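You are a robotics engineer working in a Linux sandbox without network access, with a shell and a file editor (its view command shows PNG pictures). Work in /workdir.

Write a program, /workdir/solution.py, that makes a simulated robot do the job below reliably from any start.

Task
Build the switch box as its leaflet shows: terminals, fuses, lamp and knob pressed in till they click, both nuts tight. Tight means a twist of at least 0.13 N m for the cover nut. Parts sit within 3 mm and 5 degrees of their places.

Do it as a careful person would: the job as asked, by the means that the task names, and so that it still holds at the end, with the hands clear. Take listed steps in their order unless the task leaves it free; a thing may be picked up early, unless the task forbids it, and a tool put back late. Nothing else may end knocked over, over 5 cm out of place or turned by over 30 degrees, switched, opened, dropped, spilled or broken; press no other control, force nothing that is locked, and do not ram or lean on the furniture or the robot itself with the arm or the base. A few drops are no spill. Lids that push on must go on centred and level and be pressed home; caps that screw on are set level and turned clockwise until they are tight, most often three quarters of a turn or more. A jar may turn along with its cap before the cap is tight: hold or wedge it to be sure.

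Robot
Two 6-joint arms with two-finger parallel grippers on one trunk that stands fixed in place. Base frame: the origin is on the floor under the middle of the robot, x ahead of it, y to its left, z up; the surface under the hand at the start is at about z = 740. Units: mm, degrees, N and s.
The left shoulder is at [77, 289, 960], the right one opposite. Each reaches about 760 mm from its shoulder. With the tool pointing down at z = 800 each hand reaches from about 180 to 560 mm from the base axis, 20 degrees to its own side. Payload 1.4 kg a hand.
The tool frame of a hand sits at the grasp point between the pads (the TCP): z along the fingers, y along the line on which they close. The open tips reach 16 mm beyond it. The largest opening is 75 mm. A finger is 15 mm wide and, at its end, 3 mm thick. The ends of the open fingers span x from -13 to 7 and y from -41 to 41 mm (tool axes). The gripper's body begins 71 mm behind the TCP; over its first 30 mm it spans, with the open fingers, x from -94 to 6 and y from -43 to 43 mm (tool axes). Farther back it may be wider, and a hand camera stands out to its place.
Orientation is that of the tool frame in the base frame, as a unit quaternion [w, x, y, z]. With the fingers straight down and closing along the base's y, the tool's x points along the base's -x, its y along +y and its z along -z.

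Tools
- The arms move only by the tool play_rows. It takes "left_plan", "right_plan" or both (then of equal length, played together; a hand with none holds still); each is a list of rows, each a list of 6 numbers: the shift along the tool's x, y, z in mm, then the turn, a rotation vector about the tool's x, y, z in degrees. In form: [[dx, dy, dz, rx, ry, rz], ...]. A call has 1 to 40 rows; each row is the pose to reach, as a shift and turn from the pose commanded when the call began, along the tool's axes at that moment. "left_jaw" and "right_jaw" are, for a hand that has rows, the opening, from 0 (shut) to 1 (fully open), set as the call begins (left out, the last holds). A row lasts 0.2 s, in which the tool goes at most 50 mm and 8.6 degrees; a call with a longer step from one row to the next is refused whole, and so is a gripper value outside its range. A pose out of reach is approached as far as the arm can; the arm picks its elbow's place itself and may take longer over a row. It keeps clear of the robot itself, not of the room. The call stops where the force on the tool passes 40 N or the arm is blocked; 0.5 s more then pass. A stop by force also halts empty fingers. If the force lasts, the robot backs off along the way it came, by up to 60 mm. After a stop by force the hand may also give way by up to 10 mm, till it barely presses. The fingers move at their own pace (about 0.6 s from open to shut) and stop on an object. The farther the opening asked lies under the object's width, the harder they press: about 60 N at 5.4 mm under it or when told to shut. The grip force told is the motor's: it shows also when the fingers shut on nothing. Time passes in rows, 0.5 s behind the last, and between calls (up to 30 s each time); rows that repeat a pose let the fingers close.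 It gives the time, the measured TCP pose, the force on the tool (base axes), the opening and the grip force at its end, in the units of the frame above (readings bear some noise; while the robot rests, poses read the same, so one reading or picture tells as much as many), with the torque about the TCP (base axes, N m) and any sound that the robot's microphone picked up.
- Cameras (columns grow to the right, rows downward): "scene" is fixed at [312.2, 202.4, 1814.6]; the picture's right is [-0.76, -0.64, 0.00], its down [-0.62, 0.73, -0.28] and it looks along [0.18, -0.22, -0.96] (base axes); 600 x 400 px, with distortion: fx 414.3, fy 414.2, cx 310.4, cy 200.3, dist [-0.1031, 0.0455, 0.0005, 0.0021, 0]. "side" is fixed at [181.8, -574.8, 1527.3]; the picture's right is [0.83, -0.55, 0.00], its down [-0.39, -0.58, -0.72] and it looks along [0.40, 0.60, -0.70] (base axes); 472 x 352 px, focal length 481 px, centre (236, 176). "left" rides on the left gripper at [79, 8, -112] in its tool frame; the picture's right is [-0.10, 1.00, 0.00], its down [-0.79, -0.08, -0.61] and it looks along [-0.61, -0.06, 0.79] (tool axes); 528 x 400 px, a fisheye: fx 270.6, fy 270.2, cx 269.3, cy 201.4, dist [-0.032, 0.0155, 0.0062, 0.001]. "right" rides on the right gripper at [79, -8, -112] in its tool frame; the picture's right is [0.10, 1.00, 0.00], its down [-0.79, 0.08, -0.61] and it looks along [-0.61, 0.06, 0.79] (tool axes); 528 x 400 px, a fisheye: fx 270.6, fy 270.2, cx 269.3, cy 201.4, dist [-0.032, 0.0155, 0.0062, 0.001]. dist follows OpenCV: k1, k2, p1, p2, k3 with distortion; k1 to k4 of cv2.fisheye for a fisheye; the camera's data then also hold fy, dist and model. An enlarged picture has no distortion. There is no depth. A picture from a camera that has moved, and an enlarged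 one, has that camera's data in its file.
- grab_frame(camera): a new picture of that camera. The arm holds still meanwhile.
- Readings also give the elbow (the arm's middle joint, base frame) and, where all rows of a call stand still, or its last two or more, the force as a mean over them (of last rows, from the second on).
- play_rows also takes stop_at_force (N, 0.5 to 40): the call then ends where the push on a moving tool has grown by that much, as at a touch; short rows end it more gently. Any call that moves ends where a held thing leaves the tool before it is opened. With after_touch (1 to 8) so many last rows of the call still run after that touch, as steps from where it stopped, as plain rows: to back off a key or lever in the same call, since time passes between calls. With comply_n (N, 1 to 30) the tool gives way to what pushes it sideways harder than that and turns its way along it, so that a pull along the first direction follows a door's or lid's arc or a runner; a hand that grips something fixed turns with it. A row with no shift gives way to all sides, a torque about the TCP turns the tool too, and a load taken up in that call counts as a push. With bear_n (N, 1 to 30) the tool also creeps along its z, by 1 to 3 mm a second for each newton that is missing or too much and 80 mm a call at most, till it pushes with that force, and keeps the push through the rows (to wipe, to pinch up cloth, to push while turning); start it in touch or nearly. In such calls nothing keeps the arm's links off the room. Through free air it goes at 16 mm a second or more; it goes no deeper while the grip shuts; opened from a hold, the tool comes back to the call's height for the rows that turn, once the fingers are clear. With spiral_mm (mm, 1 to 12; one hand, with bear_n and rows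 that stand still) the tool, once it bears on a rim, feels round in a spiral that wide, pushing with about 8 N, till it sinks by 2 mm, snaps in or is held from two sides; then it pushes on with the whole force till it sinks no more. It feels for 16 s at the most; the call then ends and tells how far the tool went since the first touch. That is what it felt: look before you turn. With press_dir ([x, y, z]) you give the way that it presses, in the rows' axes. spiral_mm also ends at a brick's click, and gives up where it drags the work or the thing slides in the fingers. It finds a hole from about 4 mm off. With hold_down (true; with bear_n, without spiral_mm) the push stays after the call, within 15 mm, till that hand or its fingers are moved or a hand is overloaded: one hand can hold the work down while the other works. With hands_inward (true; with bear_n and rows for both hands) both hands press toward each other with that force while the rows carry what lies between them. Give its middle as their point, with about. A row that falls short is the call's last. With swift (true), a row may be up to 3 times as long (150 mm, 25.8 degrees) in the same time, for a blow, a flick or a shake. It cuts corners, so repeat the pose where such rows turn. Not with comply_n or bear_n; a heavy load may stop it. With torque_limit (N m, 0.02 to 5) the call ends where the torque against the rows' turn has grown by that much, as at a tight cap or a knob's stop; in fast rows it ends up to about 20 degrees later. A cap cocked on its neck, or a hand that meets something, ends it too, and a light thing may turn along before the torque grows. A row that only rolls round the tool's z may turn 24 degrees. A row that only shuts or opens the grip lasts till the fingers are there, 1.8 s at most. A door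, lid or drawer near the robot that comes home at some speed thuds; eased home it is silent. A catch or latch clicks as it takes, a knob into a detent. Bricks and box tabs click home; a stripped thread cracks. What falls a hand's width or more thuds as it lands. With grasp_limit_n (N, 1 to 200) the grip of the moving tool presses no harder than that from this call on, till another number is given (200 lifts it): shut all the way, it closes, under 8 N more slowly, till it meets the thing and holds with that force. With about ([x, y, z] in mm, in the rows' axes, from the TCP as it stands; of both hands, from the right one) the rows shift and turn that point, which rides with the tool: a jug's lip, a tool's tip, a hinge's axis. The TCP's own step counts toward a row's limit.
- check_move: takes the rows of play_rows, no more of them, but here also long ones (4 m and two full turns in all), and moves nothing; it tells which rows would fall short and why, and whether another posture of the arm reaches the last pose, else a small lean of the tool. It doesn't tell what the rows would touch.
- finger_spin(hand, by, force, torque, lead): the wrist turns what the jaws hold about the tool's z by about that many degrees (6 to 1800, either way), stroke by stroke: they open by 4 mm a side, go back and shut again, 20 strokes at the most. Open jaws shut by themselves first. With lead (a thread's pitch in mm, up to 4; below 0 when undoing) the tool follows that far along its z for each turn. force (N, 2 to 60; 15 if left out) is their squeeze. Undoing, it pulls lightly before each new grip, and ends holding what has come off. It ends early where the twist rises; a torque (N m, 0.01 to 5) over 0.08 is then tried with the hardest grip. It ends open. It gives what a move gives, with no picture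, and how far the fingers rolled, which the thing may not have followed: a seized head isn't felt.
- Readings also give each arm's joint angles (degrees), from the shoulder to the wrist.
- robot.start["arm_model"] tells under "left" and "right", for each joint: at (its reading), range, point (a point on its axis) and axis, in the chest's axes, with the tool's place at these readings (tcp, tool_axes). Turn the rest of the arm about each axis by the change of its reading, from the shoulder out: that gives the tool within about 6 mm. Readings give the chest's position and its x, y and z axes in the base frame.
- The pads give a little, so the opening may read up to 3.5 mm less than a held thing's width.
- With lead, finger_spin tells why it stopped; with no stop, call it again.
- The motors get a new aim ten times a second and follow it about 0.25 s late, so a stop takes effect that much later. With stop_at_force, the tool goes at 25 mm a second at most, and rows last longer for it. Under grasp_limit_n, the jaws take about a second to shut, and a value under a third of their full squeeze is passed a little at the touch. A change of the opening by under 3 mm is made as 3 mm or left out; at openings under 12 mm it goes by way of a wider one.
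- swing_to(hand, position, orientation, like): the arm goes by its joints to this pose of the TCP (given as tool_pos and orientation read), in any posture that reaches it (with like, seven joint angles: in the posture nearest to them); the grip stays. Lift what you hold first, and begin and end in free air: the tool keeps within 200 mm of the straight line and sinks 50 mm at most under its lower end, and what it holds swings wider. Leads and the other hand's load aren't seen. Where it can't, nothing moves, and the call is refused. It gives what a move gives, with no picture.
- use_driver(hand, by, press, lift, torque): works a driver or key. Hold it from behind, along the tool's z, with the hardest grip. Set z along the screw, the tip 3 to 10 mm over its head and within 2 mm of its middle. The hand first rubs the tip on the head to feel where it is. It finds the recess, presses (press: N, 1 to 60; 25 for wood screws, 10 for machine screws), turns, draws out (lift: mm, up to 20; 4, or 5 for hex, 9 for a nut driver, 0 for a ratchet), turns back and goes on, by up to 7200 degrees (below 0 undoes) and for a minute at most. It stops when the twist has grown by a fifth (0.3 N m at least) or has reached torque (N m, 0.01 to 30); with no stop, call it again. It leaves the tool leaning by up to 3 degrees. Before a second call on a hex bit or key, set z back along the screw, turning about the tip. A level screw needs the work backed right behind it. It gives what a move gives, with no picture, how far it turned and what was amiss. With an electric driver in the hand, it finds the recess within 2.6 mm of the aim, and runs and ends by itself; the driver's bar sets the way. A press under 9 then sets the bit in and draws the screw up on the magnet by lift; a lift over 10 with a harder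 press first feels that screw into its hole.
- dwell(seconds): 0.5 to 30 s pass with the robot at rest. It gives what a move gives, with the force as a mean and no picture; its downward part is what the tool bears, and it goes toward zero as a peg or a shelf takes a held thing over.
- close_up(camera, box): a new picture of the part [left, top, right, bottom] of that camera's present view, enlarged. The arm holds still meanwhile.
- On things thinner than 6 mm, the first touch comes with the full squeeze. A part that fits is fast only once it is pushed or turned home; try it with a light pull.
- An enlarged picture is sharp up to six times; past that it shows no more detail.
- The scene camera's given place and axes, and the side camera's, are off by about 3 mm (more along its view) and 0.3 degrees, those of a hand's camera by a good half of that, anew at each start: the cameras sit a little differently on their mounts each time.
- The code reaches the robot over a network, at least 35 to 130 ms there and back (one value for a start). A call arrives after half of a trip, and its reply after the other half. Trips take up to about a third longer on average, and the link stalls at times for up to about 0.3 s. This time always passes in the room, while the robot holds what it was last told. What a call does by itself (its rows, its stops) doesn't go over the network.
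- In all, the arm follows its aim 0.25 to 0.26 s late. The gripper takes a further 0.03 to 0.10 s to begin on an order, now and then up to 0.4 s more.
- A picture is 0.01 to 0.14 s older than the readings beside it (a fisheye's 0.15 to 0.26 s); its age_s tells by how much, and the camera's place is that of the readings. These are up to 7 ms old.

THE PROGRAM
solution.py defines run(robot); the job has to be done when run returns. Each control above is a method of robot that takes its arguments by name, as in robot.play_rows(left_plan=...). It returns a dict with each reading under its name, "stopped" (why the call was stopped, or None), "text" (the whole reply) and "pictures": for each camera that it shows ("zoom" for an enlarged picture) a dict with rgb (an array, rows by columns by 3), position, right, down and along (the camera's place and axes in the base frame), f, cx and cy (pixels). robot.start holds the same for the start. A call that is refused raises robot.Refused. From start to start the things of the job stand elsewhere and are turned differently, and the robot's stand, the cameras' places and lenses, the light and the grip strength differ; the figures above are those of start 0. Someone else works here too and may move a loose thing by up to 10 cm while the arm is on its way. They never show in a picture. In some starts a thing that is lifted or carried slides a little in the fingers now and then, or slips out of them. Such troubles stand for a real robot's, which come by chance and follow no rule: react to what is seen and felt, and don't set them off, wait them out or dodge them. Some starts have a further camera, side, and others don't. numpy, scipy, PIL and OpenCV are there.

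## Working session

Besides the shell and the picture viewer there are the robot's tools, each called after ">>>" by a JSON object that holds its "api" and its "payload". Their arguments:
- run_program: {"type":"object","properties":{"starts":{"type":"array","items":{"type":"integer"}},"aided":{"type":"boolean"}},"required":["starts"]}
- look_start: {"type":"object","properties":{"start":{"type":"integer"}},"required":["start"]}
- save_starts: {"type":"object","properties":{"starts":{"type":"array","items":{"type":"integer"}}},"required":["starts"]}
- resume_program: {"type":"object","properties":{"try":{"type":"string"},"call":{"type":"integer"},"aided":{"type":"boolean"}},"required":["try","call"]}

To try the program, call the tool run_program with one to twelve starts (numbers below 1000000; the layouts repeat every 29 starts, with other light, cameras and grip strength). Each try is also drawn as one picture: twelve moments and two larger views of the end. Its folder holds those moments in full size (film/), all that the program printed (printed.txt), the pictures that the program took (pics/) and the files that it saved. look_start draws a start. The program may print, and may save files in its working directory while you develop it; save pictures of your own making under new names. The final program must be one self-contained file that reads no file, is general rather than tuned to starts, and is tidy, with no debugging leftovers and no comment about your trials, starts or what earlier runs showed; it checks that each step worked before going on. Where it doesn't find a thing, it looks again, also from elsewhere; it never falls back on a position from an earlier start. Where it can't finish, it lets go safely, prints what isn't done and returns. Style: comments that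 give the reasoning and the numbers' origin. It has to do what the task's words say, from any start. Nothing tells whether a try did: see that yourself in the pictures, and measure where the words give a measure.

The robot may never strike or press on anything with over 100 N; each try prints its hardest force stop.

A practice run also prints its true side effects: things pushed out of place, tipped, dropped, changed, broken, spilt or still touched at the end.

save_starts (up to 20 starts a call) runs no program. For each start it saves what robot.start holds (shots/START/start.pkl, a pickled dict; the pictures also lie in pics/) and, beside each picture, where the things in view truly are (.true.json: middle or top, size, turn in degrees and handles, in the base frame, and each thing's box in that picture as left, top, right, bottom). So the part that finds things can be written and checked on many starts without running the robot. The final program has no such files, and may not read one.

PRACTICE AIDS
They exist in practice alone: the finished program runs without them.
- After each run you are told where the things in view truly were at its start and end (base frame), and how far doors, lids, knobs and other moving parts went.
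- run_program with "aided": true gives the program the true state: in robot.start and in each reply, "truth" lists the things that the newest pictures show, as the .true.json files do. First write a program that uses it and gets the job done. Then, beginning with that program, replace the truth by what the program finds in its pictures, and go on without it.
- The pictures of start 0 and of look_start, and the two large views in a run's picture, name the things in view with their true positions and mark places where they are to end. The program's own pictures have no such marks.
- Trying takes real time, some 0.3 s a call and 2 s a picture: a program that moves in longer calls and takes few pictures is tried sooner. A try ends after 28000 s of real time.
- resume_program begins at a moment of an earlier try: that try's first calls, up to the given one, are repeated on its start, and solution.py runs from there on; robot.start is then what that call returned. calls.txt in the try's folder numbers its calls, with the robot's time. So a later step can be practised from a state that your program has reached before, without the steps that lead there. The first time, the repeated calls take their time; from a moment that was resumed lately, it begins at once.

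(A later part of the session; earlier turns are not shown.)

```bash
cd /workdir; cat lib/job.py
```

```text
from hands import *

# ----------------------------------------------------------------------------------------------------
# The job
# ----------------------------------------------------------------------------------------------------


def leaflet():
    """The parts with their seats, in the leaflet's order. The heights follow from the shapes."""
    steps = [(Part(name + ' terminal', TERMINAL, tone), Seat((RAIL_X, y, 18.6), 'click', 8.2, 3, (Y,)))
             for name, tone, y in zip(('green', 'blue', 'grey'), ('green', 'blue', 'pale'), SLOTS)]
    steps += [(Part('fuse carrier', FUSE, 'pale'), Seat((RAIL_X, y, 22.4), 'click', 9.3, 8.6)) for y in HOLDERS]
    steps += [(Part('cable grommet', GROMMET, 'dark'), Seat((NOTCH_X, y, 29.3), 'push', 21.3, 0, (X,), (0.45, 2.5, 1.2, 1.5), 7))
              for y in (NOTCH_Y, -NOTCH_Y)]
    steps += [(Part('cover panel', COVER, 'pale'), Seat((0, 0, COVER_TOP), 'push', 16, 0, within=(0.6, 2.5, 0.8, 0.35), gap=4.5))]
    steps += [(Part('cover nut', NUT, 'brass'), Seat((0, y, 52.0), 'thread', 13.5, 6.1, within=(0.6, 3, 1.2, 3), gap=4.5))
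              for y in STUDS]
    steps += [(Part('fluted knob', KNOB, 'dark'), Seat((*SHAFT, 53.7), 'click', 9.3, 3, within=(0.6, 2.5, 1.2, 3))),
              (Part('pilot lamp', LAMP, 'red'), Seat((*LAMP_HOLE, 44.8), 'click', 15.8, 3, within=(0.6, 2.5, 1.2, 3)))]
    return steps


def patch(x0, x1, y0, y1):
    """A grid of points on the board's level."""
    return np.array(list(itertools.product(np.linspace(x0, x1, 30), np.linspace(y0, y1, 50), [BOARD_TOP])))


class Job:
    def __init__(self, robot):
        self.robot, self.steps = robot, leaflet()
        self.bench = Bench([part for part, _ in self.steps])
        self.hands = {arm: Hand(arm, self.bench) for arm in (Arm(robot, side) for side in SIDE)}
        self.troubles = Mishap, Blocked, robot.Refused
        self.correction = np.eye(4)         # of the scene camera's place

    # Finding

    def overview(self):
        """An enlarged scene picture of the board and a margin round it."""
        (x, y), (dx, dy) = self.bench.board[:2, 3], BOARD_HALF + 75
        view = scene_view(self.robot, patch(x - dx, x + dx - 30, y - dy, y + dy), 5.5, 2.0)
        view.T = self.correction @ view.T
        return view

    def glances(self):
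        """Views of the room in the arms' reach: from the scene camera, then from the hands."""
        for _ in range(2):
            yield scene_view(self.robot, patch(330, 720, -300, 330), 2.5, 1.0)
        for arm in self.hands:
            arm.swing(ik(arm.hand, pointing((400, 60 * SIDE[arm.hand], BOARD_TOP + 250), lean=10)))
            view = arm.look(patch(400, 640, -230, 270))
            arm.swing(self.hands[arm].parked)
            yield view

    def find_board(self):
        """Finds the box and the board round it. The board's height corrects the scene camera's."""
        bench = self.bench
        for glance in self.glances():
            fit = locate(glance, BOX, shift((520, 20, BOARD_TOP)), 160)
            if fit.found > 0.45:
                bench.board = bench.box = fit.T
                view = self.overview()
                board = locate(view, GROUND, fit.T, 20, 8).T
                self.correction = shift(Z * (BOARD_TOP - board[2, 3]))
                bench.board, bench.box, view.T = self.correction @ board, self.correction @ board, self.correction @ view.T
                return view
        raise Mishap('the box is not to be seen')

    def missing(self):
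        return [part for part in self.bench.parts if part.T is None]

    def find_missing(self, view, spot, ghosts=()):
        """Looks for the missing parts in a view; for the cover, round a spot, on its rest or on the board."""
        bench = self.bench
        if bench.cover.T is None:
            fit = max((locate(view, COVER.shape, frame(bench.board[:3, :3], (*spot[:2], BOARD_TOP + z + COVER_TOP - RIM)), 120)
                       for z in (NEST_TOP, 0)), key=lambda fit: fit.found)
            bench.cover.T = fit.T if fit.found > 0.45 else None
        Finder(view, bench, [part for part in self.missing() if part is not bench.cover]).find(ghosts)
        trace('SURVEY missing', [p.name for p in self.missing()], view=view, items=[(p.kind.shape, p.T) for p in bench.parts if p.T is not None] + [(BOX, bench.box)])

    def survey(self, view=None):
        """Finds the box and all loose parts anew with the scene camera. Both arms have to be parked."""
        bench, view = self.bench, view or self.overview()
        shape, T = bench.landmark()
        fit = locate(view, shape, T, 120)
        trace('survey box', fit.found, untwist(inv(T) @ fit.T))
        if fit.found < 0.45:
            raise Mishap('the box is not to be seen')
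        bench.move_box(T, fit.T)
        for part in bench.parts:
            part.T = part.T if part.seated else None
        self.find_missing(view, apply(bench.board, (*COVER_REST, 0)), bench.ghosts)

    def seek(self):
        """Looks for what is still missing with the hands' cameras: where it seemed to be, then all over the board."""
        bench = self.bench
        grid = [(x, y, 0) for y in (-290, -100, 100, 290) for x in (-110, 70)]
        for spot in [spot for _, spot in bench.ghosts[::-1][:2]] + list(apply(bench.board, grid)):
            if self.missing():
                self.find_missing(self.use(list(self.hands)[int(spot[1] < 0)]).look_over(spot, 125), spot)

    # Working

    def use(self, arm):
        """The hand of an arm, once the other one is out of its way."""
        for other, hand in self.hands.items():
            if other is not arm:
                hand.park()
        return self.hands[arm]

    def plan(self, name, seat, failed):
        """The moves that bring a loose part of this name to a seat, the nearest one if it can be taken.

        Where none can be taken with room to spare, one is shoved into the open first."""
        bench, arms, plans = self.bench, list(self.hands), []
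        parts = [part for part in bench.parts if part.name == name and not part.seated and part.T is not None]
        for part in sorted(parts, key=lambda part: norm((bench.box @ seat.T - part.T)[:3, 3])):
            plans.append(Planner(bench, arms, part).plan(seat, failed))
            trace('PLAN', name, plans[-1][0], [__import__('devtools').describe(move, bench.box) for move in plans[-1][1]])
            if plans[-1][0] < LAST_RESORT and part.misses < 2:
                return plans[-1][1]
        for part in parts:
            shove = part.kind is not COVER and part.shoves < 3 and best_shove(bench, arms, part)
            if shove:
                trace('PLAN shove', name, shove[0].hand, shove[1][:3, 3], shove[2][:3, 3], shove[1][:3, 2], shove[1][:3, 1])
                self.use(shove[0]).shove(part, *shove[1:])
                raise Mishap('the %s had to be shoved into the open' % name)
        if not any(moves for _, moves in plans):
            raise Mishap('no %s is %s' % (name, 'in reach' if parts else 'to be seen'))
        return min(plans, key=lambda plan: plan[0])[1]

    def install(self, name, seat):
        """Brings a part to a seat, makes it fast and sees that it is home. Goes on from wherever a mishap leaves it."""
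        move, fast, failed, troubled = None, False, [], False
        self.bench.ghosts.clear()
        for _ in range(12):
            try:
                if troubled:
                    for hand in self.hands.values():
                        hand.withdraw()
                    self.survey()
                    self.seek()
                    troubled = False
                if not (move and move.part.seated):
                    for move in self.plan(name, seat, failed):
                        hand = self.use(move.arm)
                        if not hand.pick(move.part, move):
                            break
                        if not move.last:
                            hand.lay(move)
                    if not hand.part:
                        continue
                    fast = hand.insert(seat, move)
                if self.finish(seat, move, fast):
                    return True
            except self.troubles as trouble:
                print('%s: %s' % (name, trouble))
                trace('TROUBLE', name, trouble)
                troubled = True
                failed += [(move.arm, move.index)] if move else []
        return False

    def finish(self, seat, move, fast):
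        """Works on a seated part till it is fast and a picture shows it home."""
        hand, part = self.use(move.arm), move.part
        for attempt in range(5):
            height = hand.inspect(part, seat, move)
            # A click may have gone unheard; a part that is home after two hard pushes more is taken as fast.
            part.done = height < (2 if fast else 0.7) and (fast or attempt > 1 and seat.fastening == 'click')
            if part.done:
                return True
            if seat.fastening == 'thread':
                fast = hand.screw(part, seat, move, height)
            else:
                fast |= hand.push(part, seat, move, height)
        return False

    def prepare(self):
        for arm, hand in self.hands.items():
            arm.swing(hand.parked)
        self.survey(self.find_board())
        for hand in self.hands.values():
            if not self.use(hand.arm).calibrate():
                raise Mishap('the %s hand does not find the box' % hand.arm.hand)
        self.seek()

    def do(self):
        self.prepare()
        for part, seat in self.steps:
            checkpoint(self, part.name)
            if not self.install(part.name, seat):
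                return


def run(robot):
    job = Job(robot)
    try:
        job.do()
    except job.troubles as trouble:
        print(trouble)
    for hand in job.hands.values():
        try:
            hand.withdraw()
        except job.troubles as trouble:
            print(trouble)
    undone = [part.name for part in job.bench.parts if not part.done]
    print('Not done: ' + ', '.join(undone) if undone else 'The switch box is built.')
```

```bash
cd /workdir; cat lib/hands.py
```

```text
from finding import *

# ----------------------------------------------------------------------------------------------------
# What the hands do
# ----------------------------------------------------------------------------------------------------

PARKED = np.array([50, -15, 98, 80, 0, 0.0])     # the left arm's joints beside the board, out of the cameras' way
PADS = (TIP - 5) * Z                            # about where the pads hold a part
LIGHT_GRIP, HARDEST_GRIP = 15, 200              # limits in N; the fingers slip on a nut at about 0.006 N m for each N
CLICK_FORCES = (8, 14, 20, 26, 31)              # N; for more, the aim would have to lead by more than the robot allows
PITCH, NUT_ROOM = 1.0, 9.0                      # an M6 thread; how much the fingers open to go back
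TIGHTENING = 0.2                                # N m: half as much again as the task asks


class Mishap(Exception):
    """A step did not go as meant; the bench has to be looked at anew."""


class Hand:
    """An arm at the bench, and the part that it holds."""

    def __init__(self, arm, bench):
        self.arm, self.bench, self.parked = arm, bench, PARKED * [SIDE[arm.hand], 1, 1, 1, 1, 1]
        # The part, its pose in the tool's frame, its width, and the tool's pose when it took the part.
        self.part, self.grip, self.width, self.taken_at = None, None, 0, None

    # Going about

    def clearance(self, T, opening):
        gaps = self.bench.gripper_clearance(T, [opening], self.part)
        if self.part:
            gaps += self.bench.clearance(apply(T @ self.grip, self.part.kind.shape.skin), self.part)
        return min(gaps)

    def travel(self, q, opening=None):
        """Goes to the joints q through free air, the shoulder raising the arm on the way as far as is needed."""
        arm = self.arm
        if not arm.aim_known:
            arm.swing(arm.q)
        wide = max(arm.opening, opening or 0)
        enough = min(20, *(self.clearance(arm.tool(end), wide) - 1 for end in (arm.q, q)))
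        for bump in (0, 3, 6, 10, 15, 22, 30):
            n = int(max((np.abs(q - arm.q) / [3.5, 3.5, 3.5, 5, 5, 6]).max(), bump / 1.5)) + 2
            share = (1 - np.cos(np.pi * np.arange(1, n + 1) / n)) / 2
            path = arm.q + np.outer(share, q - arm.q) - np.outer(np.sin(np.pi * share) ** 0.6 * bump, np.eye(6)[1])
            path[-1] = q
            if all(self.clearance(arm.tool(step), wide) > enough for step in path):
                break
        arm.follow(path, opening)

    def hover(self, T, opening=None):
        self.travel(self.arm.joints(self.arm.lifted(T, LIFT)), opening)

    def park(self):
        if np.abs(self.arm.q - self.parked).max() > 8:
            self.travel(self.parked)
        self.arm.aim_known = False      # when the robot stops the other arm, it resets this one's aim too

    # Looking

    def look(self, points, but=None, margin=0):
        """A picture of these points in which the hand's load and all things but one count as screens."""
        view = self.arm.look(points, margin)
        view.screens += [(part.kind.shape, part.T, 1.0) for part in self.bench.parts
                         if part is not but and part is not self.part and part.T is not None
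                         and view.inside(view.project(part.T[:3, 3]), -150 - 10 * part.kind.radius)]
        if self.part and self.part is not but:
            view.screens.append((self.part.kind.shape, self.arm.tool() @ self.grip, 2.5))
        return view

    def sight(self, spot):
        """Learns where the tool and the box truly are from what shows of the box round a spot."""
        arm = self.arm
        shape, T = self.bench.landmark()
        eye, points = arm.camera()[:3, 3], apply(T, shape.points)
        # A cover in the hand hides all but the box's near wall, so that has to show from end to end.
        for cone, doubt in ((48, 0), (60, 3)) if self.part is self.bench.cover else ((30, 0), (42, 3)):
            view = self.look(np.vstack([points[angle(points - eye, spot - eye) < cone], spot]), margin=50)
            view.screens = [screen for screen in view.screens if screen[0] is not shape]
            view.screens += [] if shape is BOX else [(BOX, self.bench.box, 0.5)]
            seen = arm.learn(view, shape, T, play=self.bench.doubt + doubt)
            if seen is not None:
                self.bench.move_box(T, seen)
                trace('box', untwist(inv(self.bench.board) @ self.bench.box))
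                return
        raise Mishap('the %s hand does not find the box' % arm.hand)

    def viewpoints(self, spot, distances):
        """The joints at which the camera sees a spot past the open fingers, from one of these distances."""
        arm, poses = self.arm, []
        for yaw, lean, far in itertools.product(range(-120, 121, 20), range(-10, 51, 10), distances):
            T = pointing((0, 0, 0), yaw, lean)
            T = shift(spot - apply(T @ arm.mount, unit((0, -0.3, 1)) * far)) @ T
            if joint_room(ik(arm.hand, T)) > 7 and T[2, 3] > BOARD_TOP + 115 and T[0, 3] < spot[0] + 40:
                poses.append(T)
        return np.reshape([arm.joints(T) for T in poses], (-1, 6))

    def calibrate(self):
        """Learns the arm's errors from its own fingers and from views of the box in very different postures."""
        arm, joints = self.arm, self.viewpoints(apply(self.bench.box, 30 * Z), (230, 280))
        apart, found = 1000 - np.abs(joints[:, 3:] - [40, 0, 0]).sum(axis=1), 0
        for _ in range(9):
            q = joints[apart.argmax()]
            apart = np.minimum(apart, norm((joints - q) * [2, 2, 1, 1, 1.5, 0.5]))
            self.travel(q, FULL_OPENING)
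            if not found:
                view = arm.look(apply(arm.tool(), [(0, y, z) for y in (-55, 55) for z in (-15, 20)]))
                view.screens = []
                arm.learn(view, gripper_shape(arm.opening), np.eye(4), on_hand=True)
            view = self.look(apply(self.bench.box, BOX.corners), margin=0 if found else 150)
            found += arm.learn(view, BOX, self.bench.box) is not None
            if found == 5:
                return True
        return found > 1

    def overhead(self, spot, distances):
        """The joints from which the camera sees a spot from as straight above as the arm can get."""
        return min(self.viewpoints(spot, distances), default=self.arm.q,
                   key=lambda q: angle(self.arm.camera(q)[:3, 3] - spot, Z) + 0.1 * abs(q[5]))

    def look_over(self, spot, radius):
        """A picture of all that is round a spot."""
        self.travel(self.overhead(spot, (300, 340)), FULL_OPENING)
        return self.look(spot + np.array([rot(Z * a) @ X * radius for a in range(0, 360, 45)]))

    def refit(self, part, starts, deviations):
        """The fit to a new picture of a part that should lie near one of these poses, the first by preference."""
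        shape, fits = part.kind.shape, []
        view = self.look(apply(starts[0], shape.corners), part, 30)
        view.screens += [(BOX, self.bench.box, 0.5), (FIXTURES, self.bench.board, 0.3)]
        scale = view.f / norm((view.T - starts[0])[:3, 3])
        for T in starts:
            spread = level_spread(T, *deviations)
            tries = [T] + search(view, shape, T, 2.5 * max(deviations[:2]) * scale, (-8, 0, 8), 3)
            fits += [Fit([view], shape, start, spread, prior=T) for start in tries]
            for fit in fits[-len(tries):]:
                fit.worth = fit.evidence(view, 1.6 * scale) * (1 if T is starts[0] else 0.85) - 0.15 * fit.strain
        fit = max(fits, key=lambda fit: fit.worth)
        trace('refit', part.name, fit.count, fit.found, fit.strain, fit.T[:3, 3], (fit.T - starts[0])[:3, 3], rvec(fit.T @ inv(starts[0])), np.array([f.worth for f in fits]), view=view, items=[(shape, fit.T)])
        return fit

    def holding(self):
        """Whether the fingers stand as they should on the part. The pads give by about 1 mm."""
        return abs(self.arm.opening + 1 - self.width) < 3

    def check_grip(self):
        """Measures how the part sits in the fingers. The pads square it; it can shift only in their plane."""
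        arm, shape = self.arm, self.part.kind.shape
        if not self.holding():
            raise Mishap('the %s is not in the fingers' % self.part.name)
        view = self.look(apply(arm.tool() @ self.grip, shape.corners), self.part, 40)
        view.screens.append((BOX, self.bench.box, 0.5))

        def best(swings, doubt, reach):
            spread = spread_in(inv(self.grip) @ shift(PADS), (3, 0.5, 3, 1, doubt, 1))
            priors = [arm.tool() @ turn(Y * swing, PADS) @ self.grip for swing in swings]
            fits = [Fit([view], shape, start, spread, prior=T) for T in priors for start in [T] + search(view, shape, T, reach, count=2)]
            return max(fits, key=lambda fit: fit.found - 0.005 * fit.strain)
        # A round part's outline tells a swing badly from a shift.
        fit = best((0,), 1.5 if self.part.kind.round else 6, 30)
        if fit.found < 0.55:
            # Among many poses a wrong one may fit passably, so a big slide has to fit much better.
            slid = best(range(-30, 31, 10), 6, 90)
            fit = slid if slid.found > max(0.55, fit.found + 0.12) else fit
        trace('grip', self.part.name, arm.opening, fit.count, fit.found, fit.strain, untwist(shift(-PADS) @ inv(arm.tool()) @ fit.T @ inv(self.grip) @ shift(PADS)), view=view, items=[(shape, fit.T)])
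        if fit.found < 0.35:
            raise Mishap('the %s does not sit in the fingers as it should' % self.part.name)
        self.grip = inv(arm.tool()) @ fit.T

    # Taking and leaving

    def reachable(self, T, opening, part, leeway):
        """Whether the tool can be at T to hold the part. Its clearance has a margin, which `leeway` takes back."""
        ground, fixed, _ = self.bench.gripper_clearance(T, [opening], part)
        return self.arm.room(T) > 0 and min(ground, fixed) > -leeway

    def approach(self, part, tool, opening):
        """Hovers over a tool pose and looks at the part again. Returns that pose put right, or None if it is far off."""
        kind, lies = part.kind, part.T
        self.hover(tool, opening)
        # From above, a small part looks much the same when it is turned over, end for end.
        flipped = [] if kind is COVER else [lies @ turn(180 * X)]
        fit = self.refit(part, [lies] + flipped, (4, 1.5, 0.7 if angle(kind.up(lies), Z) < 1 else 4, 6))
        if fit.found < 0.42:
            self.bench.ghosts.append((kind, lies[:3, 3]))
            raise Mishap('the %s is not where it was' % part.name)
        part.T = kind.nearest_twin(fit.T, lies)
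        change = untwist(inv(lies) @ part.T)
        return part.T @ inv(lies) @ tool if norm(change[:3]) < 9 and norm(change[3:]) < 12 else None

    def shove(self, part, start, end):
        """Pushes a part along with the fingertips."""
        T = self.approach(part, start, SHOVE_OPENING)
        if T is not None:
            aside = shift((T - start)[:3, 3] * [1, 1, 0])
            part.misses, part.shoves = 0, part.shoves + 1
            self.arm.go(aside @ start, 30)
            self.arm.go(aside @ end, 30)
            trace('shoved', self.arm.miss(aside @ end), self.arm.force)
            self.rise()

    def pick(self, part, move):
        """Takes a part. Returns False, with its pose put right, if it does not lie as the move needs it."""
        arm, kind = self.arm, part.kind
        opening = min(move.width + move.room, FULL_OPENING)
        T = self.approach(part, move.start @ move.grasp, opening)
        if T is None:
            return False
        part.misses += 1
        above = arm.lifted(T, apply(part.T, kind.shape.corners)[:, 2].max() - apply(T, TIP * Z)[2] + 7)
        arm.go(above)
        arm.settle(above, TIP * Z, (min(1.5, move.room / 6), 4, 2, 2), 3)
        arm.go(T, 25)
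        arm.settle(T, TIP * Z, (2, 2, 2.5, 2.5), 2)
        miss = arm.miss(T, TIP * Z)
        trace('at grasp', miss)
        if norm(miss[:3]) > 6:
            raise Mishap('the fingers meet something at the %s' % part.name)
        # The pads centre and square the part; what the tool misses in their plane stays.
        off = untwist(shift(-PADS) @ inv(arm.tool()) @ T @ shift(PADS)) * [1, 0, 1, 0, 1, 0]
        self.grip, self.width = shift(PADS) @ twist(off) @ shift(-PADS) @ inv(move.grasp), move.width
        arm.jaws(0, grasp_limit_n=HARDEST_GRIP)
        trace('shut', arm.opening, arm.squeeze)
        if not self.holding():
            arm.jaws(opening)
            raise Mishap('the fingers miss the %s' % part.name)
        self.part, self.taken_at, part.T, part.misses = part, T, None, 0
        arm.load = kind.weight, self.grip[:3, 3]
        self.rise()
        return True

    def rise(self):
        self.arm.go(self.arm.lifted(self.arm.tool(), LIFT), 50)

    def relax(self):
        self.arm.ramp(self.arm.slack_aim(), int(np.abs(self.arm.aim - self.arm.q).max() / 5) + 1)

    def release(self):
        """Takes the strain off the arm, opens the fingers as far as there is room and draws them straight up."""
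        arm, part = self.arm, self.part
        arm.load = 0, None
        self.relax()
        roomy = (room for room in RELEASE_ROOM if min(self.bench.gripper_clearance(arm.tool(), [self.width + room], part)) > 1)
        arm.jaws(self.width + next(roomy, RELEASE_ROOM[-1]), grasp_limit_n=HARDEST_GRIP)
        self.part = None
        self.rise()

    def placing(self, end, tilts):
        """The tool's pose for putting the part, as it is held now, at `end`, with the first tilt that leaves room."""
        corners = self.part.kind.shape.corners
        for leeway, tilt in itertools.product((1, 3.5), tilts):
            T = end @ inv(self.grip) @ turn(Y * tilt, self.grip[:3, 3])
            T = shift(Z * (apply(end, corners)[:, 2].min() - apply(T @ self.grip, corners)[:, 2].min())) @ T
            if self.reachable(T, self.width, self.part, leeway):
                return T
        raise Mishap('the %s has slid too far in the fingers' % self.part.name)

    def carry(self, end, tilts=(0,)):
        """Carries the part to above the pose `end` and checks how it is held. Returns the tool's pose at `end`."""
        T = self.placing(end, tilts)
        for _ in range(2):
            self.hover(T)
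            self.check_grip()
            before, T = T, self.placing(end, tilts)
            if norm(rvec(inv(before) @ T)) < 8:
                break
        return T

    def lay(self, move):
        """Lays the part down to take it anew. On the board it may land a little tilted, and then falls flat."""
        arm, part = self.arm, self.part
        T = self.carry(move.end, (0,) if move.nested else (0, 4, -4, 8, -8, 12, -12))
        foot = apply(inv(T), move.end[:3, 3] - Z * 10)
        if move.nested:
            arm.learn(self.look(apply(move.end, 2 * part.kind.shape.corners)), FIXTURES, self.bench.board, play=0.7)
        above = arm.raised(T, foot, 5) if not move.nested else shift(Z * 14) @ T
        arm.go(above)
        arm.settle(above, foot, (1.2, 3, 2, 2) if move.nested else (5, 3, 2, 5), 3)
        if move.nested:
            arm.go(shift(-Z * 2) @ T, 20)
        else:
            arm.play(arm.lowering(2.5 - arm.miss(T, foot)[2], foot))
        miss = arm.miss(T, foot)
        trace('laid', miss, arm.force)
        self.release()
        part.T = shift(-miss[:3] * [1, 1, 0]) @ move.end

    def put_back(self):
        """Sets the part down where it was taken, however it sits in the fingers now."""
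        points = apply(self.taken_at @ self.grip, self.part.kind.shape.skin)
        T = shift(Z * max(0, (self.bench.floor(points, self.part) - points[:, 2]).max() - 1)) @ self.taken_at
        self.hover(T)
        self.arm.go(T, 30)
        self.release()

    def withdraw(self):
        """Leaves off whatever was going on, with the fingers empty, and parks."""
        arm = self.arm
        if self.part and (self.part.seated or arm.opening < 5):
            self.release()
        elif self.clearance(arm.tool(), arm.opening) < 20:
            self.relax()
            self.rise()
        if self.part:
            self.put_back()
        self.park()

    # Seating

    def land(self, seat, end, aside):
        """Lines the part up over `end` (box's frame), a little aside, and lowers it past the first touch.

        Returns the tool's pose when the part is home and the part's foot in the tool's frame, or None if the arm
        would not stand where it should."""
        arm, bench = self.arm, self.bench

        def poised():
            foot = apply(self.grip, self.part.kind.foot)
            return arm.raised(bench.box @ shift(aside + Z * seat.entry) @ end @ inv(self.grip), foot, seat.gap), foot
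        for _ in range(3):
            self.sight((bench.box @ end)[:3, 3])
            if norm(arm.miss(*poised())[:3]) < 6:
                break
            arm.go(poised()[0])
        self.check_grip()
        above, foot = poised()
        if norm(arm.miss(above, foot)[3:]) > 8 or arm.settle(above, foot, seat.within, 7) > 2.5:
            return None
        arm.play(arm.lowering(seat.gap + 7 - arm.miss(above, foot)[2], foot))
        bench.doubt = 2.0
        trace('landed', aside, arm.miss(bench.box @ end @ inv(self.grip), foot), arm.force, arm.q)
        return bench.box @ shift(aside) @ end @ inv(self.grip), foot

    def press(self, home, point, force, height=0.0):
        """Presses down toward a height over the pose `home`. Returns the height that a point of the tool gets to."""
        self.arm.ramp(self.arm.pressing(shift(Z * height) @ home, point, force), 3)
        trace('press', force, self.arm.miss(home, point), self.arm.force, self.arm.sounds)
        return FLEX * force - self.arm.miss(home, point)[2]

    def enter(self, seat, end):
        """Gets the part started on its seat, trying a little to each side in turn, and slides it as far as it goes."""
        arm, landing = self.arm, None
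        # A picture errs most along the line of sight.
        ahead = unit((end - end @ inv(self.grip) @ arm.mount)[:3, 3] * [1, 1, 0])
        axes = seat.tight or (2 * ahead, np.cross(Z, ahead))
        asides = [m * mm * axis for mm in (0.6, 1.2) for axis in axes for m in (0, -1, 1)]
        for aside in asides[:9]:
            if not landing:
                self.carry(self.bench.box @ end)
            arm.sounds.clear()
            landing = self.land(seat, end, aside)
            if landing:
                home, foot = landing
                height = -arm.miss(home, foot)[2]
                # A chamfer may need a push to guide the part in.
                for force in (2, 7) if seat.fastening == 'click' else (2,):
                    if height > seat.entry - 1.8:
                        height = self.press(home, foot, force, seat.entry - 2)
                if height < seat.entry - 1.8 and norm(arm.miss(home, foot)[:2]) < 5:
                    if height > seat.loose + 3:
                        arm.go(shift(Z * seat.loose) @ home, 25)
                        trace('slid', arm.miss(home, foot), arm.force)
                    return home, foot
                self.relax()
                arm.go(arm.raised(shift(Z * seat.entry) @ home, foot, seat.gap), 25)
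            else:
                self.rise()
        raise Mishap('the %s does not go in' % self.part.name)

    def press_home(self, seat, home, point):
        """Presses a part home. Returns whether it is fast: has clicked, if it is to."""
        if seat.fastening != 'click':
            self.press(home, point, 5)
            return seat.fastening == 'push'
        try:
            for force in itertools.takewhile(lambda _: not self.clicked(), CLICK_FORCES):
                self.press(home, point, force)
        except Blocked:
            pass        # the robot ends the hardest push by itself, which may well have been enough
        return self.clicked()

    def clicked(self):
        return any('snap' in sound for sound in self.arm.sounds)

    def insert(self, seat, move):
        """Puts the part on its seat and leaves it there. Returns whether it is fast."""
        part, end = self.part, inv(self.bench.box) @ move.end
        if seat.fastening == 'thread':
            end = seat.T @ turn(Z * np.mean(self.stroke_ends(seat, move)))
        home, foot = self.enter(seat, end)
        part.T, part.seated = self.bench.box @ end, True
        move.end = part.T
        fast = self.press_home(seat, home, foot)
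        self.release()
        return fast

    def inspect(self, part, seat, move):
        """Looks how a seated part stands, from where the hand seated it or else from above. Returns its height."""
        q = self.arm.joints(self.arm.lifted(frame(move.end[:3, :3], part.T[:3, 3]) @ move.grasp, LIFT))
        for q in (q, self.overhead(part.T[:3, 3], (200, 240))):
            if np.abs(q - self.arm.q).max() > 12:
                self.travel(q)
            part.seated = part.kind is not COVER        # the cover is not to be checked against itself
            try:
                self.sight(part.T[:3, 3])
            except Mishap:
                continue
            finally:
                part.seated = True
            home = part.kind.nearest_twin(self.bench.box @ seat.T, part.T)
            # One picture can't tell a height from a shift toward the camera; but the seat leaves little room to shift.
            fit = self.refit(part, [shift(Z * share * seat.entry) @ home for share in (0, 0.5)], (0.3, 3, 0.7, 1.5))
            off = untwist(inv(home) @ fit.T)
            trace('INSPECT', part.name, off, fit.found)
            if fit.found > 0.35 and norm(off[:2]) < 3:
                # The cover's holes have some play on the studs, about as much as a picture errs.
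                part.T = home @ twist(off * [0.5, 0.5, 0, 0, 0, 0.5 * (not part.kind.round)])
                return off[2]
        part.seated = False
        raise Mishap('the %s is not on its seat' % part.name)

    def push(self, part, seat, move, height):
        """Presses a part home with the tips of the shut fingers. Returns whether it is fast."""
        arm = self.arm
        R = (move.end @ move.grasp)[:3, :3]
        point = np.array([0.5 - 6 * np.clip(10 * R[2, 0], -1, 1), 0, TIP])      # the tips' lower corner
        home = frame(R, apply(part.T, part.kind.crown) - R @ point)
        above = arm.raised(shift(Z * max(height, 0)) @ home, point, 5)
        arm.jaws(0)
        arm.go(above)
        arm.settle(above, point, (1.2, 3, 3, 5), 4)
        arm.play(arm.lowering(9 - arm.miss(above, point)[2], point))
        self.bench.doubt = 2.0
        fast = self.press_home(seat, home, point)
        self.relax()
        arm.go(arm.lifted(move.end @ move.grasp, LIFT), 50)
        return fast

    # Screwing

    def stroke_ends(self, seat, move):
        """The nut's yaws between which the arm can follow it, held by the move's grasp, and keep clear."""
        T = self.bench.box @ seat.T
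        start, span = (value[0] for value in strokes(self.arm, T, move.grasp[None]))
        ends = []
        for sense in (1, -1):
            yaws = start - span / 2 + sense * np.arange(0, min(span / 2 - 3, 81), 8)
            clear = itertools.takewhile(lambda yaw: self.reachable(T @ turn(Z * yaw) @ move.grasp, move.width + NUT_ROOM, move.part, 1.5), yaws)
            ends.append([yaws[0], *clear][-1])
        return ends

    def screw(self, nut, seat, move, height):
        """Turns a nut down that stands `height` mm over its seat, and tightens it. Returns whether it is tight.

        It is run down by a grip so light that the fingers slip on it before the box would turn along."""
        arm, bench = self.arm, self.bench
        first, last = self.stroke_ends(seat, move)
        foot, opening, bias = apply(inv(move.grasp), NUT.foot), move.width + NUT_ROOM, np.zeros(3)
        if first - last < 30:
            raise Mishap('there is no room to turn the nut')

        def pose(yaw, offset=(0, 0, 0)):
            return shift(offset) @ bench.box @ shift(Z * (max(height, 0) + 0.5)) @ seat.T @ turn(Z * yaw) @ move.grasp

        def sweep(start, end, step, offset=np.zeros(3)):
            share = np.linspace(0, 1, int(abs(end - start) / step) + 3)[1:]
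            share = share / 2 + (1 - np.cos(np.pi * share)) / 4
            return [arm.joints(pose(start + (end - start) * s, offset * s)) for s in share]
        height = min(height - 0.5, seat.loose)
        self.hover(pose(first), opening)
        self.sight(nut.T[:3, 3])
        arm.go(pose(first, Z * 14))
        arm.settle(pose(first, Z * 14), foot, (1.5, 4, 2, 5), 3)
        arm.go(pose(first), 25)
        for count in itertools.count(1):
            if norm(arm.miss(pose(first), foot)[:3]) > 3:
                arm.settle(pose(first), foot, (2, 2, 3, 8), 3)
            bench.doubt = 2.0
            if height > 0:
                arm.load = -5, foot
                arm.follow([arm.q] * 4 + sweep(first, last, 12), 0, rests=2, swift=True, grasp_limit_n=LIGHT_GRIP)
                trace('stroke', count, height, arm.miss(pose(last), foot), arm.torque, arm.force, arm.opening, arm.squeeze)
                # Fingers that slip round the nut also slide down it.
                height = min(height, 0 if height < 2 and arm.miss(pose(last), foot)[2] > 6 else np.inf)
            elif self.tighten(nut, move, first - last):
                return True
            held, arm.load = self.holding(), (0, None)
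            height -= PITCH * (first - last) / 360
            # The quick way back ends a little off, and always alike.
            arm.follow([arm.q] * 2 + sweep(last, first, 16, bias), opening, swift=True)
            bias = np.clip(bias + 0.4 * arm.miss(pose(first), foot)[:3], -5, 5)
            trace('back', arm.miss(pose(first), foot), bias)
            if not held:
                raise Mishap('the fingers miss the nut')
            if height < -1:
                self.rise()
                return False
            if count % 5 == 0 or height <= 0:
                self.sight(nut.T[:3, 3])

    def tighten(self, nut, move, span):
        """One slow stroke with the hardest grip, pressing so that the box stays. Lets go if the nut gets tight."""
        arm, foot = self.arm, apply(inv(move.grasp), NUT.foot)
        arm.jaws(0, grasp_limit_n=HARDEST_GRIP)
        self.part, self.grip, start = nut, inv(move.grasp), arm.tool()
        arm.load = -12, foot
        arm.follow([arm.q], rests=1)
        try:
            arm.follow([arm.joints(turn(-Z * degrees, apply(start, foot)) @ start) for degrees in np.arange(4, span, 4)],
                       torque_limit=TIGHTENING)
        except Blocked as stop:
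            trace('tighten stop', stop, arm.torque, arm.force, arm.squeeze, arm.miss(start, foot), arm.sounds)
            if 'torque' not in str(stop) or not self.holding():
                raise
            self.release()
            return True
        trace('tighten free', arm.torque, arm.force, arm.squeeze, arm.miss(start, foot), arm.sounds)
        self.part = None
        return False
```

```bash
cd /workdir; cat lib/things.py
```

```text
from arm import *

# ----------------------------------------------------------------------------------------------------
# The parts and the bench
# ----------------------------------------------------------------------------------------------------

UPRIGHT, ON_SIDE, ON_END, UPSIDE_DOWN = (turn(v) for v in (0 * X, 90 * X, 90 * Y, 180 * X))
BOARD_TOP = 752.0       # the table's height, as the task gives it, and the board's thickness


class Kind:
    """A kind of part: its shape, the ways it lies, those it may be laid down in, and how it can be gripped.

    A grip is the line on which the fingers close, the point between them and the part's width there. The first
    `seating` grips leave the fingers room at the part's seat."""

    def __init__(self, name, shape, lies, rests, grips, seating, likeness, weight=0.0):
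        self.name, self.shape, self.weight = name, shape, weight
        self.lies, self.rests = ([shift(-Z * apply(T, shape.corners)[:, 2].min()) @ T for T in ways]
                                 for ways in (lies, rests))
        self.twins = np.array([turn(Z * 360 * k / likeness) for k in range(likeness)])     # turns that don't show
        self.round = likeness > 2
        self.radius = norm(shape.corners).max()
        self.foot, self.crown = shape.low[2] * Z, np.r_[grips[0][1][:2], shape.high[2]]
        grasps = []
        for (k, (line, point, width)), lean, depth in itertools.product(enumerate(grips), range(0, 360, 5), (1.5, 4, 7, 10)):
            for closing in (line, -line) if line[2] or likeness == 1 else (line,):
                along = rot(line * lean) @ (X if line[2] else -Z)
                G = frame(np.c_[np.cross(closing, along), closing, along], point + (depth - TIP) * along)
                if shape.distance(apply(G, SKIN + SKIN_OPENING * width)).min() > 0:
                    grasps.append((G, width, depth, k < seating))
        self.grasps, self.widths, self.depths, self.seats_by = (np.array(v) for v in zip(*grasps))

    def up(self, T):
        """The direction of the part at T that would be straight up in the lie that it is nearest to."""
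        ups = np.vstack([(T @ self.twins)[:, :3, :3] @ lie[2, :3] for lie in (UPRIGHT, *self.lies)])
        return ups[ups[:, 2].argmax()]

    def nearest_twin(self, T, like):
        """The pose that looks the same as T and is turned least from `like`."""
        if self.round:
            side = inv(T) @ like
            return T @ turn(Z * np.degrees(np.arctan2(side[1, 0] - side[0, 1], side[0, 0] + side[1, 1])))
        return min(T @ self.twins, key=lambda twin: norm(rvec(inv(like) @ twin)))


EVERY_WAY = (ON_SIDE, UPRIGHT, UPSIDE_DOWN, ON_END)
TERMINAL = Kind('terminal', terminal_shape(), EVERY_WAY, (UPRIGHT, ON_SIDE),
                [(X, 3 * Z, 40), (X, 8 * Z, 40), (Y, 4 * Z, 14), (Z, 3 * Z, 22)], 2, 2)
FUSE = Kind('fuse', fuse_shape(), (ON_SIDE, UPSIDE_DOWN, ON_END), (ON_SIDE, ON_END),
            [(X, 5 * Z, 42), (Y, 6 * Z, 18), (Z, 5 * Z, 18)], 2, 2)
GROMMET = Kind('grommet', grommet_shape(), (UPRIGHT, ON_SIDE, UPSIDE_DOWN, ON_END), (UPRIGHT, ON_SIDE),
               [(Y, 4 * Z, 13), (X, 0 * Z, 28), (Z, 0 * Z, 25)], 1, 2)
NUT = Kind('nut', nut_shape(), (UPRIGHT, UPSIDE_DOWN, ON_SIDE), (UPRIGHT, UPSIDE_DOWN, ON_SIDE),
           [(X, 2.5 * Z, 21.4)], 1, 24)
KNOB = Kind('knob', knob_shape(), (UPRIGHT, UPSIDE_DOWN, ON_SIDE), (UPRIGHT, UPSIDE_DOWN, ON_SIDE),
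            [(X, 0 * Z, 27.4)], 1, 24)
LAMP = Kind('lamp', lamp_shape(), (UPRIGHT, ON_SIDE), (UPRIGHT,), [(X, 10 * Z, 17.5)], 1, 24)
COVER = Kind('cover', cover_shape(), (UPRIGHT,), (), [(Y, np.array([10, 0, 15.0]), 60)], 1, 1, 2.1)


class Part:
    """A part and its pose (None while that is unknown). It is `seated` once it has entered its seat."""

    def __init__(self, name, kind, tone, T=None):
        self.name, self.kind, self.tone, self.T = name, kind, tone, T
        self.seated = self.done = False
        self.misses = self.shoves = 0       # how often the fingers have missed it since they last moved it, and shoved it


class Seat:
    """Where a part belongs, in the box's frame, and how it gets there.

    It is lined up `gap` mm over its first touch, which is `entry` mm over the seat, to `within` (see Arm.settle);
    if it has play only one way, it is `tight` across that. It then slides freely down to `loose` mm over the seat,
    and is made fast by a 'click', by its 'thread' or by a light 'push'."""

    def __init__(self, p, fastening, entry, loose, tight=(), within=(0.6, 2.5, 1.2, 1.2), gap=4.0):
        self.T, self.fastening, self.entry, self.loose = shift(p), fastening, entry, loose
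        self.tight, self.within, self.gap = tight, within, gap


class Bench:
    """Where everything is. The box stands loose on the board, and is in `doubt` by some mm after a touch."""

    def __init__(self, parts, board=None, box=None):
        self.parts, self.board, self.box, self.doubt = parts, board, box, 0.3
        self.ghosts = []        # kinds and places of parts that were not there when a hand came for them
        self.cover = next(part for part in parts if part.kind is COVER)

    def at(self, x, y, z):
        return self.board @ shift((x, y, z))

    def landmark(self):
        """The shape that tells best where the box is, and its pose."""
        return (COVER.shape, self.cover.T) if self.cover.seated else (BOX, self.box)

    def move_box(self, old, new):
        """Moves the box, with all that is in it, on the level as a landmark has moved."""
        change = shift((new - old)[:3, 3] * [1, 1, 0]) @ turn(Z * rvec(new @ inv(old))[2], old[:3, 3])
        self.box, self.doubt = change @ self.box, 0.3
        for part in self.parts:
            if part.seated:
                part.T = change @ part.T

    def solids(self, but=None):
        """The things that must not be touched and those that had better not be, as shapes with their poses."""
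        fixed, loose = [(BOX, self.box), (FIXTURES, self.board)], [(SURROUNDINGS, self.board)]
        for part in self.parts:
            if part is not but and part.T is not None:
                (fixed if part.seated or part.kind is COVER else loose).append((part.kind.shape, part.T))
        return fixed, loose

    def floor(self, points, but=None):
        """The height of the fixed things under each point."""
        fixed = [(GROUND, self.board)] + self.solids(but)[0]
        return np.max([shape.top(apply(inv(T), points)) + T[2, 3] for shape, T in fixed], axis=0)

    def clearance(self, points, but=None, doubt=0.0):
        """How far points, each in `doubt` by so many mm, keep from the ground, fixed things and loose ones."""
        doubt = doubt + np.zeros(len(points))
        gaps = []
        for group in ([(GROUND, self.board)], *self.solids(but)):
            gap = 25.0
            for shape, T in group:
                local = (points - T[:3, 3]) @ T[:3, :3]
                near = ((local > shape.low - gap) & (local < shape.high + gap)).all(axis=1)
                if near.any():
                    gap = min(gap, (shape.distance(local[near]) - doubt[near]).min())
            gaps.append(gap)
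        return gaps

    def gripper_clearance(self, T, openings, but=None):
        """The same for the gripper at T. A degree's error in its lean puts its far ends in doubt."""
        points = np.vstack([apply(T, SKIN + SKIN_OPENING * opening) for opening in openings])
        low = points[:, 2] < self.box[2, 3] + 110
        return self.clearance(points[low], but, np.tile(0.017 * norm(SKIN - TIP * Z), len(openings))[low])

    def free_spots(self, part, count=12):
        """Places on the board with room to lay a part down, well apart; roomy ones near the robot come first."""
        ring = np.array([(0, 0, 10), *[rot(Z * a) @ (r, 0, 10) for a in range(0, 360, 30) for r in (12, 25)]])
        grid = np.array(list(itertools.product(range(-130, 120, 20), range(-290, 291, 20), [0])))
        points = apply(self.board, (grid[:, None] + ring).reshape(-1, 3))
        room = np.full(len(points), 40.0)
        for shape, T in sum(self.solids(part), []):
            local = apply(inv(T), points)
            near = ((local > shape.low - 40) & (local < shape.high + 40)).all(axis=1)
            room[near] = np.minimum(room[near], shape.distance(local[near]))
        room = room.reshape(len(grid), -1).min(axis=1)
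        worth, spots = np.where(room > 10, 100 + room - 0.15 * grid[:, 0], 0), []
        while len(spots) < count and worth.max() > 0:
            spots.append(grid[worth.argmax()])
            worth[norm(grid - spots[-1]) < 65] = 0
        return [self.at(*spot) for spot in spots]

    def stands(self, kind):
        """The poses in which the board's fixtures hold this kind of part."""
        if kind is FUSE:
            return [self.at(x, y, NEST_TOP + 4) for x, y in NESTS]
        return [self.at(*LAMP_RING, 16)] if kind is LAMP else []

    def free_nests(self, part):
        nests = self.stands(FUSE) if part.kind is FUSE else []
        return [T for T in nests if self.clearance(apply(T, FUSE.shape.skin), part)[2] > 5]


# ----------------------------------------------------------------------------------------------------
# Planning: which hand takes a part how, and where it is laid down to be taken anew
# ----------------------------------------------------------------------------------------------------

LIFT = 55.0             # takes a part's foot from the box's floor over its rim
PICK_ROOM, RELEASE_ROOM = (14.0, 7.0), (14.0, 9.0, 5.0)     # how much wider than a part the fingers come, and leave
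SHOVE_OPENING = 12.0    # no part passes between the fingers
LAST_RESORT = 20.0      # a cost above that of any other chain of moves


class Move:
    """A part is taken at `start` and put at `end`.

    The tool is at `grasp` in the part's frame, and its fingers come `room` mm wider than the part."""

    def __init__(self, arm, part, index, start, end, room, last):
        self.arm, self.part, self.index, self.start, self.end = arm, part, index, start, end
        self.grasp, self.width, self.room, self.last = part.kind.grasps[index], part.kind.widths[index], room, last
        self.nested = part.kind is FUSE and end[2, 2] > 0.9 and not last


def shortfall(value, enough, least):
    """A cost that grows from 0 where a value is `enough` to 1 at its `least`, and bars anything below."""
    return np.where(value < least, np.inf, np.clip((enough - value) / (enough - least), 0, 1) ** 2)


class Place:
    """A place where a part may lie: the `poses` that look alike there, and the `costs` of holding it in them."""

    def __init__(self, poses, costs, rooms, toll):
        self.poses, self.costs, self.rooms, self.toll = poses, costs, rooms, toll
        self.checked = np.zeros(costs.shape[2], bool)       # the grasps whose collisions are in the costs


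class Planner:
    """Finds the cheapest chain of moves that takes a part to its seat.

    A move costs 1, and more with little room for the joints or the gripper. Reach is worked out for every
    place and grasp at once; collisions, which take longer, only for the places that a best chain uses."""

    def __init__(self, bench, arms, part):
        self.bench, self.arms, self.part, self.kind, self.lows = bench, arms, part, part.kind, {}

    def place(self, T, floor, rooms, toll=np.inf, rise=0.0):
        """A place with its costs by arm, pose and grasp, as if nothing but a level floor were in the way."""
        kind, poses = self.kind, T @ self.kind.twins
        tools = poses[:, None] @ kind.grasps
        key = (poses[:, 2] - [0, 0, 0, floor]).round(2).tobytes()
        if key not in self.lows:
            up = tools[..., 2, :3]
            self.lows[key] = (up @ SKIN_HULL.T).min(axis=-1) + tools[..., 2, 3] - floor - np.abs(up[..., 1]) * kind.widths / 2
        open_to = (self.lows[key] > 0) & (tools[..., 2, 2] < -0.35)
        costs = np.full((len(self.arms), *open_to.shape), np.inf, np.float32)
        for cost, arm in zip(costs, self.arms):
            room = arm.room(shift(Z * rise) @ tools[open_to])
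            cost[open_to] = 0.8 * shortfall(room, 9, 1.5) + 0.1 * (1 + tools[open_to][:, 2, 2])
        return Place(poses, costs, rooms, toll)

    def crowd_cost(self, place, pose, g):
        """The cost of the gripper's nearness to other things, with the best of the place's openings."""
        T, width, options = place.poses[pose] @ self.kind.grasps[g], self.kind.widths[g], []
        for k, room in enumerate(place.rooms):
            opening = min(width + room, FULL_OPENING)
            ground, fixed, loose = self.bench.gripper_clearance(T, [opening, width], self.part)
            # To graze a fixed thing is worse than three moves more, and to jostle a loose one is the last resort.
            options.append((0.3 * shortfall(ground, 3, 0.3) + 3 * shortfall(fixed, 5, -3) + 3 * (fixed < 0.3)
                            + 15 * shortfall(loose, 4, -15) + LAST_RESORT * (loose < -2) + 0.3 * k, room))
            if options[0][0] < 0.3:
                break
        return min(options)

    def add_crowding(self, place, wanted):
        """Adds the collisions' costs for each wanted grasp's most promising poses, and bars its others."""
        costs = place.costs
        for g in np.flatnonzero(wanted & ~place.checked & np.isfinite(costs).any(axis=(0, 1))):
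            best = np.full(len(self.arms), np.inf)
            for rank, pose in enumerate(np.argsort(costs[:, :, g].min(axis=0))):
                if rank < 30 and (costs[:, pose, g] < best - 0.03).any():
                    costs[:, pose, g] += self.crowd_cost(place, pose, g)[0]
                    best = np.minimum(best, costs[:, pose, g])
                else:
                    costs[:, pose, g] = np.inf
        place.checked |= wanted

    def stops(self):
        """The poses in which the part can be laid down on the way, each with a toll for how shaky it is."""
        yaws = [turn(Z * a) for a in range(0, 360, 30)]
        stops = [(T, 0.2) for T in self.bench.free_nests(self.part)]
        for spot, rest in itertools.product(self.bench.free_spots(self.part), self.kind.rests):
            level = abs(rest[2, 2]) > 0.9
            stops += [(spot @ yaw @ rest, 0.1 if rest[2, 3] < 15 else 0.6)
                      for yaw in (yaws if not level else yaws[:1] if self.kind.round else yaws[:6])]
        return stops

    def goal(self, seat):
        """The seat as a place. Upright fingers press best, and a nut needs long strokes."""
        kind, T = self.kind, self.bench.box @ seat.T
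        place = self.place(T, self.bench.box[2, 3], RELEASE_ROOM[-1:], rise=seat.entry)
        place.costs += np.where(kind.seats_by, 0.5 * (1 + kind.grasps[:, 2, 2]), np.inf)
        for cost, arm in zip(place.costs, self.arms) if seat.fastening == 'thread' else ():
            start, span = strokes(arm, T, kind.grasps)
            middles = shift(Z * seat.entry) @ T @ np.array([turn(Z * yaw) for yaw in start - span / 2]) @ kind.grasps
            cost += shortfall(span, 200, 60) + shortfall(arm.room(middles), 9, 1.5)
        return place

    def plan(self, seat, avoid):
        """The cost and the chain of moves to the seat, if any. Holds (arm, grasp) to `avoid` are those that have failed."""
        kind, top = self.kind, self.bench.box[2, 3]
        fees = np.tile(1 + 0.25 * shortfall(kind.depths, 9, 0), (len(self.arms), 1))
        for arm, g in avoid:
            fees[self.arms.index(arm)] += 0.6 * self.like(g) * (kind.widths == kind.widths[g])
        places = [self.place(self.part.T, top - BOARD, PICK_ROOM), self.goal(seat)]
        cost, chain = self.search(places, fees.ravel())
        if cost > 2.3:          # two moves cost at least that
            places += [self.place(T, top, PICK_ROOM[:1], toll) for T, toll in self.stops()]
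            cost, chain = self.search(places, fees.ravel())
        return cost, [self.move(places[a], hold, places[b], b == 1) for a, hold, b in chain]

    def like(self, g):
        """Which grasps come from about the same side as this one."""
        return norm(self.kind.grasps[:, :3, 2] - self.kind.grasps[g, :3, 2]) < 0.2

    def search(self, places, fees):
        """The cheapest chain whose collisions have all been looked into, and its cost."""
        table = np.array([place.costs.min(axis=1).ravel() for place in places])
        while True:
            cost, chain = self.cheapest(table, fees, np.array([place.toll for place in places]))
            used = [(p, hold % len(self.kind.grasps)) for a, hold, b in chain for p in (a, b)]
            if all(places[p].checked[g] for p, g in used):
                return cost, chain
            for p, g in used:
                if not places[p].checked[g]:
                    self.add_crowding(places[p], self.like(g))
                    table[p] = places[p].costs.min(axis=1).ravel()

    @staticmethod
    def cheapest(table, fees, tolls):
        """Links (place, hold, place) from place 0 to place 1, given each place's cost for each hold."""
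        holds, stages, best = table[0] + fees, [], (np.inf, [])
        for length in range(1, 6):
            ends = holds + table[1]
            if ends.min() < best[0]:
                chain, hold, place = [], ends.argmin(), 1
                for came_from, brought_by in reversed(stages):
                    chain.insert(0, (came_from[hold], hold, place))
                    place = came_from[hold]
                    hold = brought_by[place]
                best = ends.min(), [(0, hold, place)] + chain
            if best[0] < length + 1.1:
                break
            laid = table + holds.astype(np.float32)
            taken = table + (laid.min(axis=1) + tolls).astype(np.float32)[:, None]
            stages.append((taken.argmin(axis=0), laid.argmin(axis=1)))
            holds = taken.min(axis=0) + fees
        return best

    def move(self, source, hold, goal, last):
        side, g = divmod(hold, len(self.kind.grasps))
        start, end = (place.costs[side, :, g].argmin() for place in (source, goal))
        room = self.crowd_cost(source, start, g)[1]
        move = Move(self.arms[side], self.part, g, source.poses[start], goal.poses[end], room, last)
        move.costs = (source.costs[side, :, g].min(), goal.costs[side, :, g].min())
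        return move


def best_shove(bench, arms, part):
    """How to shove a part that is hard to get at into the open and toward the robot.

    Returns the arm and the tool's first and last pose, or None."""
    shape, middle = part.kind.shape, part.T[:3, 3]
    skin, fingers = apply(part.T, shape.skin), SKIN + SKIN_OPENING * SHOVE_OPENING
    least = np.minimum(bench.clearance(skin, part), 4) - 1.5
    bases, ways = np.array([BASE[arm.hand] for arm in arms]), []
    for way in (rot(Z * heading) @ X for heading in range(0, 360, 15)):
        for length in range(10, 91, 10):
            gaps = bench.clearance(skin + way * length, part)
            # The part has to slide on as it lies, and not tumble off the board.
            if (gaps < least).any() or gaps[0] > least[0] + 3:
                break
            nearer = norm(middle - bases).min() - norm(middle + way * length - bases).min()
            ways += [(min(nearer, 55) + min(gaps[1:]) + 0.1 * length, length, way)] if length >= 30 else []
    for _, length, way in sorted(ways, key=lambda option: -option[0])[:30]:
        options = []
        for arm, lean, yaw in itertools.product(arms, (15, 30, 38, 45), range(-90, 91, 30)):
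            out = np.degrees(np.arctan2(*(middle - BASE[arm.hand])[1::-1]))
            R = pointing((0, 0, 0), out, lean) @ turn(Z * yaw)
            low = apply(R, fingers)[:, 2].min()
            T = shift(np.r_[middle[:2], max(skin[:, 2].min() + 4, middle[2] - 4) - low] - apply(R, TIP * Z) * [1, 1, 0]) @ R
            for back in range(16, 61, 4) if arm.room(T) > 1.5 else ():
                start, end = shift(-way * back) @ T, shift(way * (length - back + 8)) @ T
                if shape.distance(apply(inv(part.T) @ start, fingers)).min() > 5:
                    gaps = np.min([bench.gripper_clearance(between(start, end, share), [SHOVE_OPENING], part)
                                   for share in np.linspace(0, 1, 5)], axis=0)
                    # Fingers that go abreast keep the part from turning aside.
                    options.append((shortfall(min(arm.room(start), arm.room(end)), 9, 1.5) + shortfall(min(gaps), 5, 0.5)
                                    + abs(R[:3, 1] @ way), arm, start, end))
                    break
        best = min(options, key=lambda option: option[0], default=[np.inf])
        if best[0] < np.inf:
            return best[1:]
    return None


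def strokes(arm, seat, grasps):
    """For each grasp of a nut on its stud, the longest clockwise stroke that the arm can follow: start, degrees."""
    yaws = np.arange(180, -180, -6)
    T = (seat @ np.array([turn(Z * yaw) for yaw in yaws]))[:, None] @ grasps
    follows = arm.room(T) > 4
    run, longest, last = np.zeros((3, len(grasps)))
    for k in range(2 * len(yaws)):
        run = (run + 1) * follows[k % len(yaws)]
        last, longest = np.where(run > longest, k, last), np.maximum(run, longest)
    return 180 - 6 * (last - longest + 1), 6 * (longest - 1)
```

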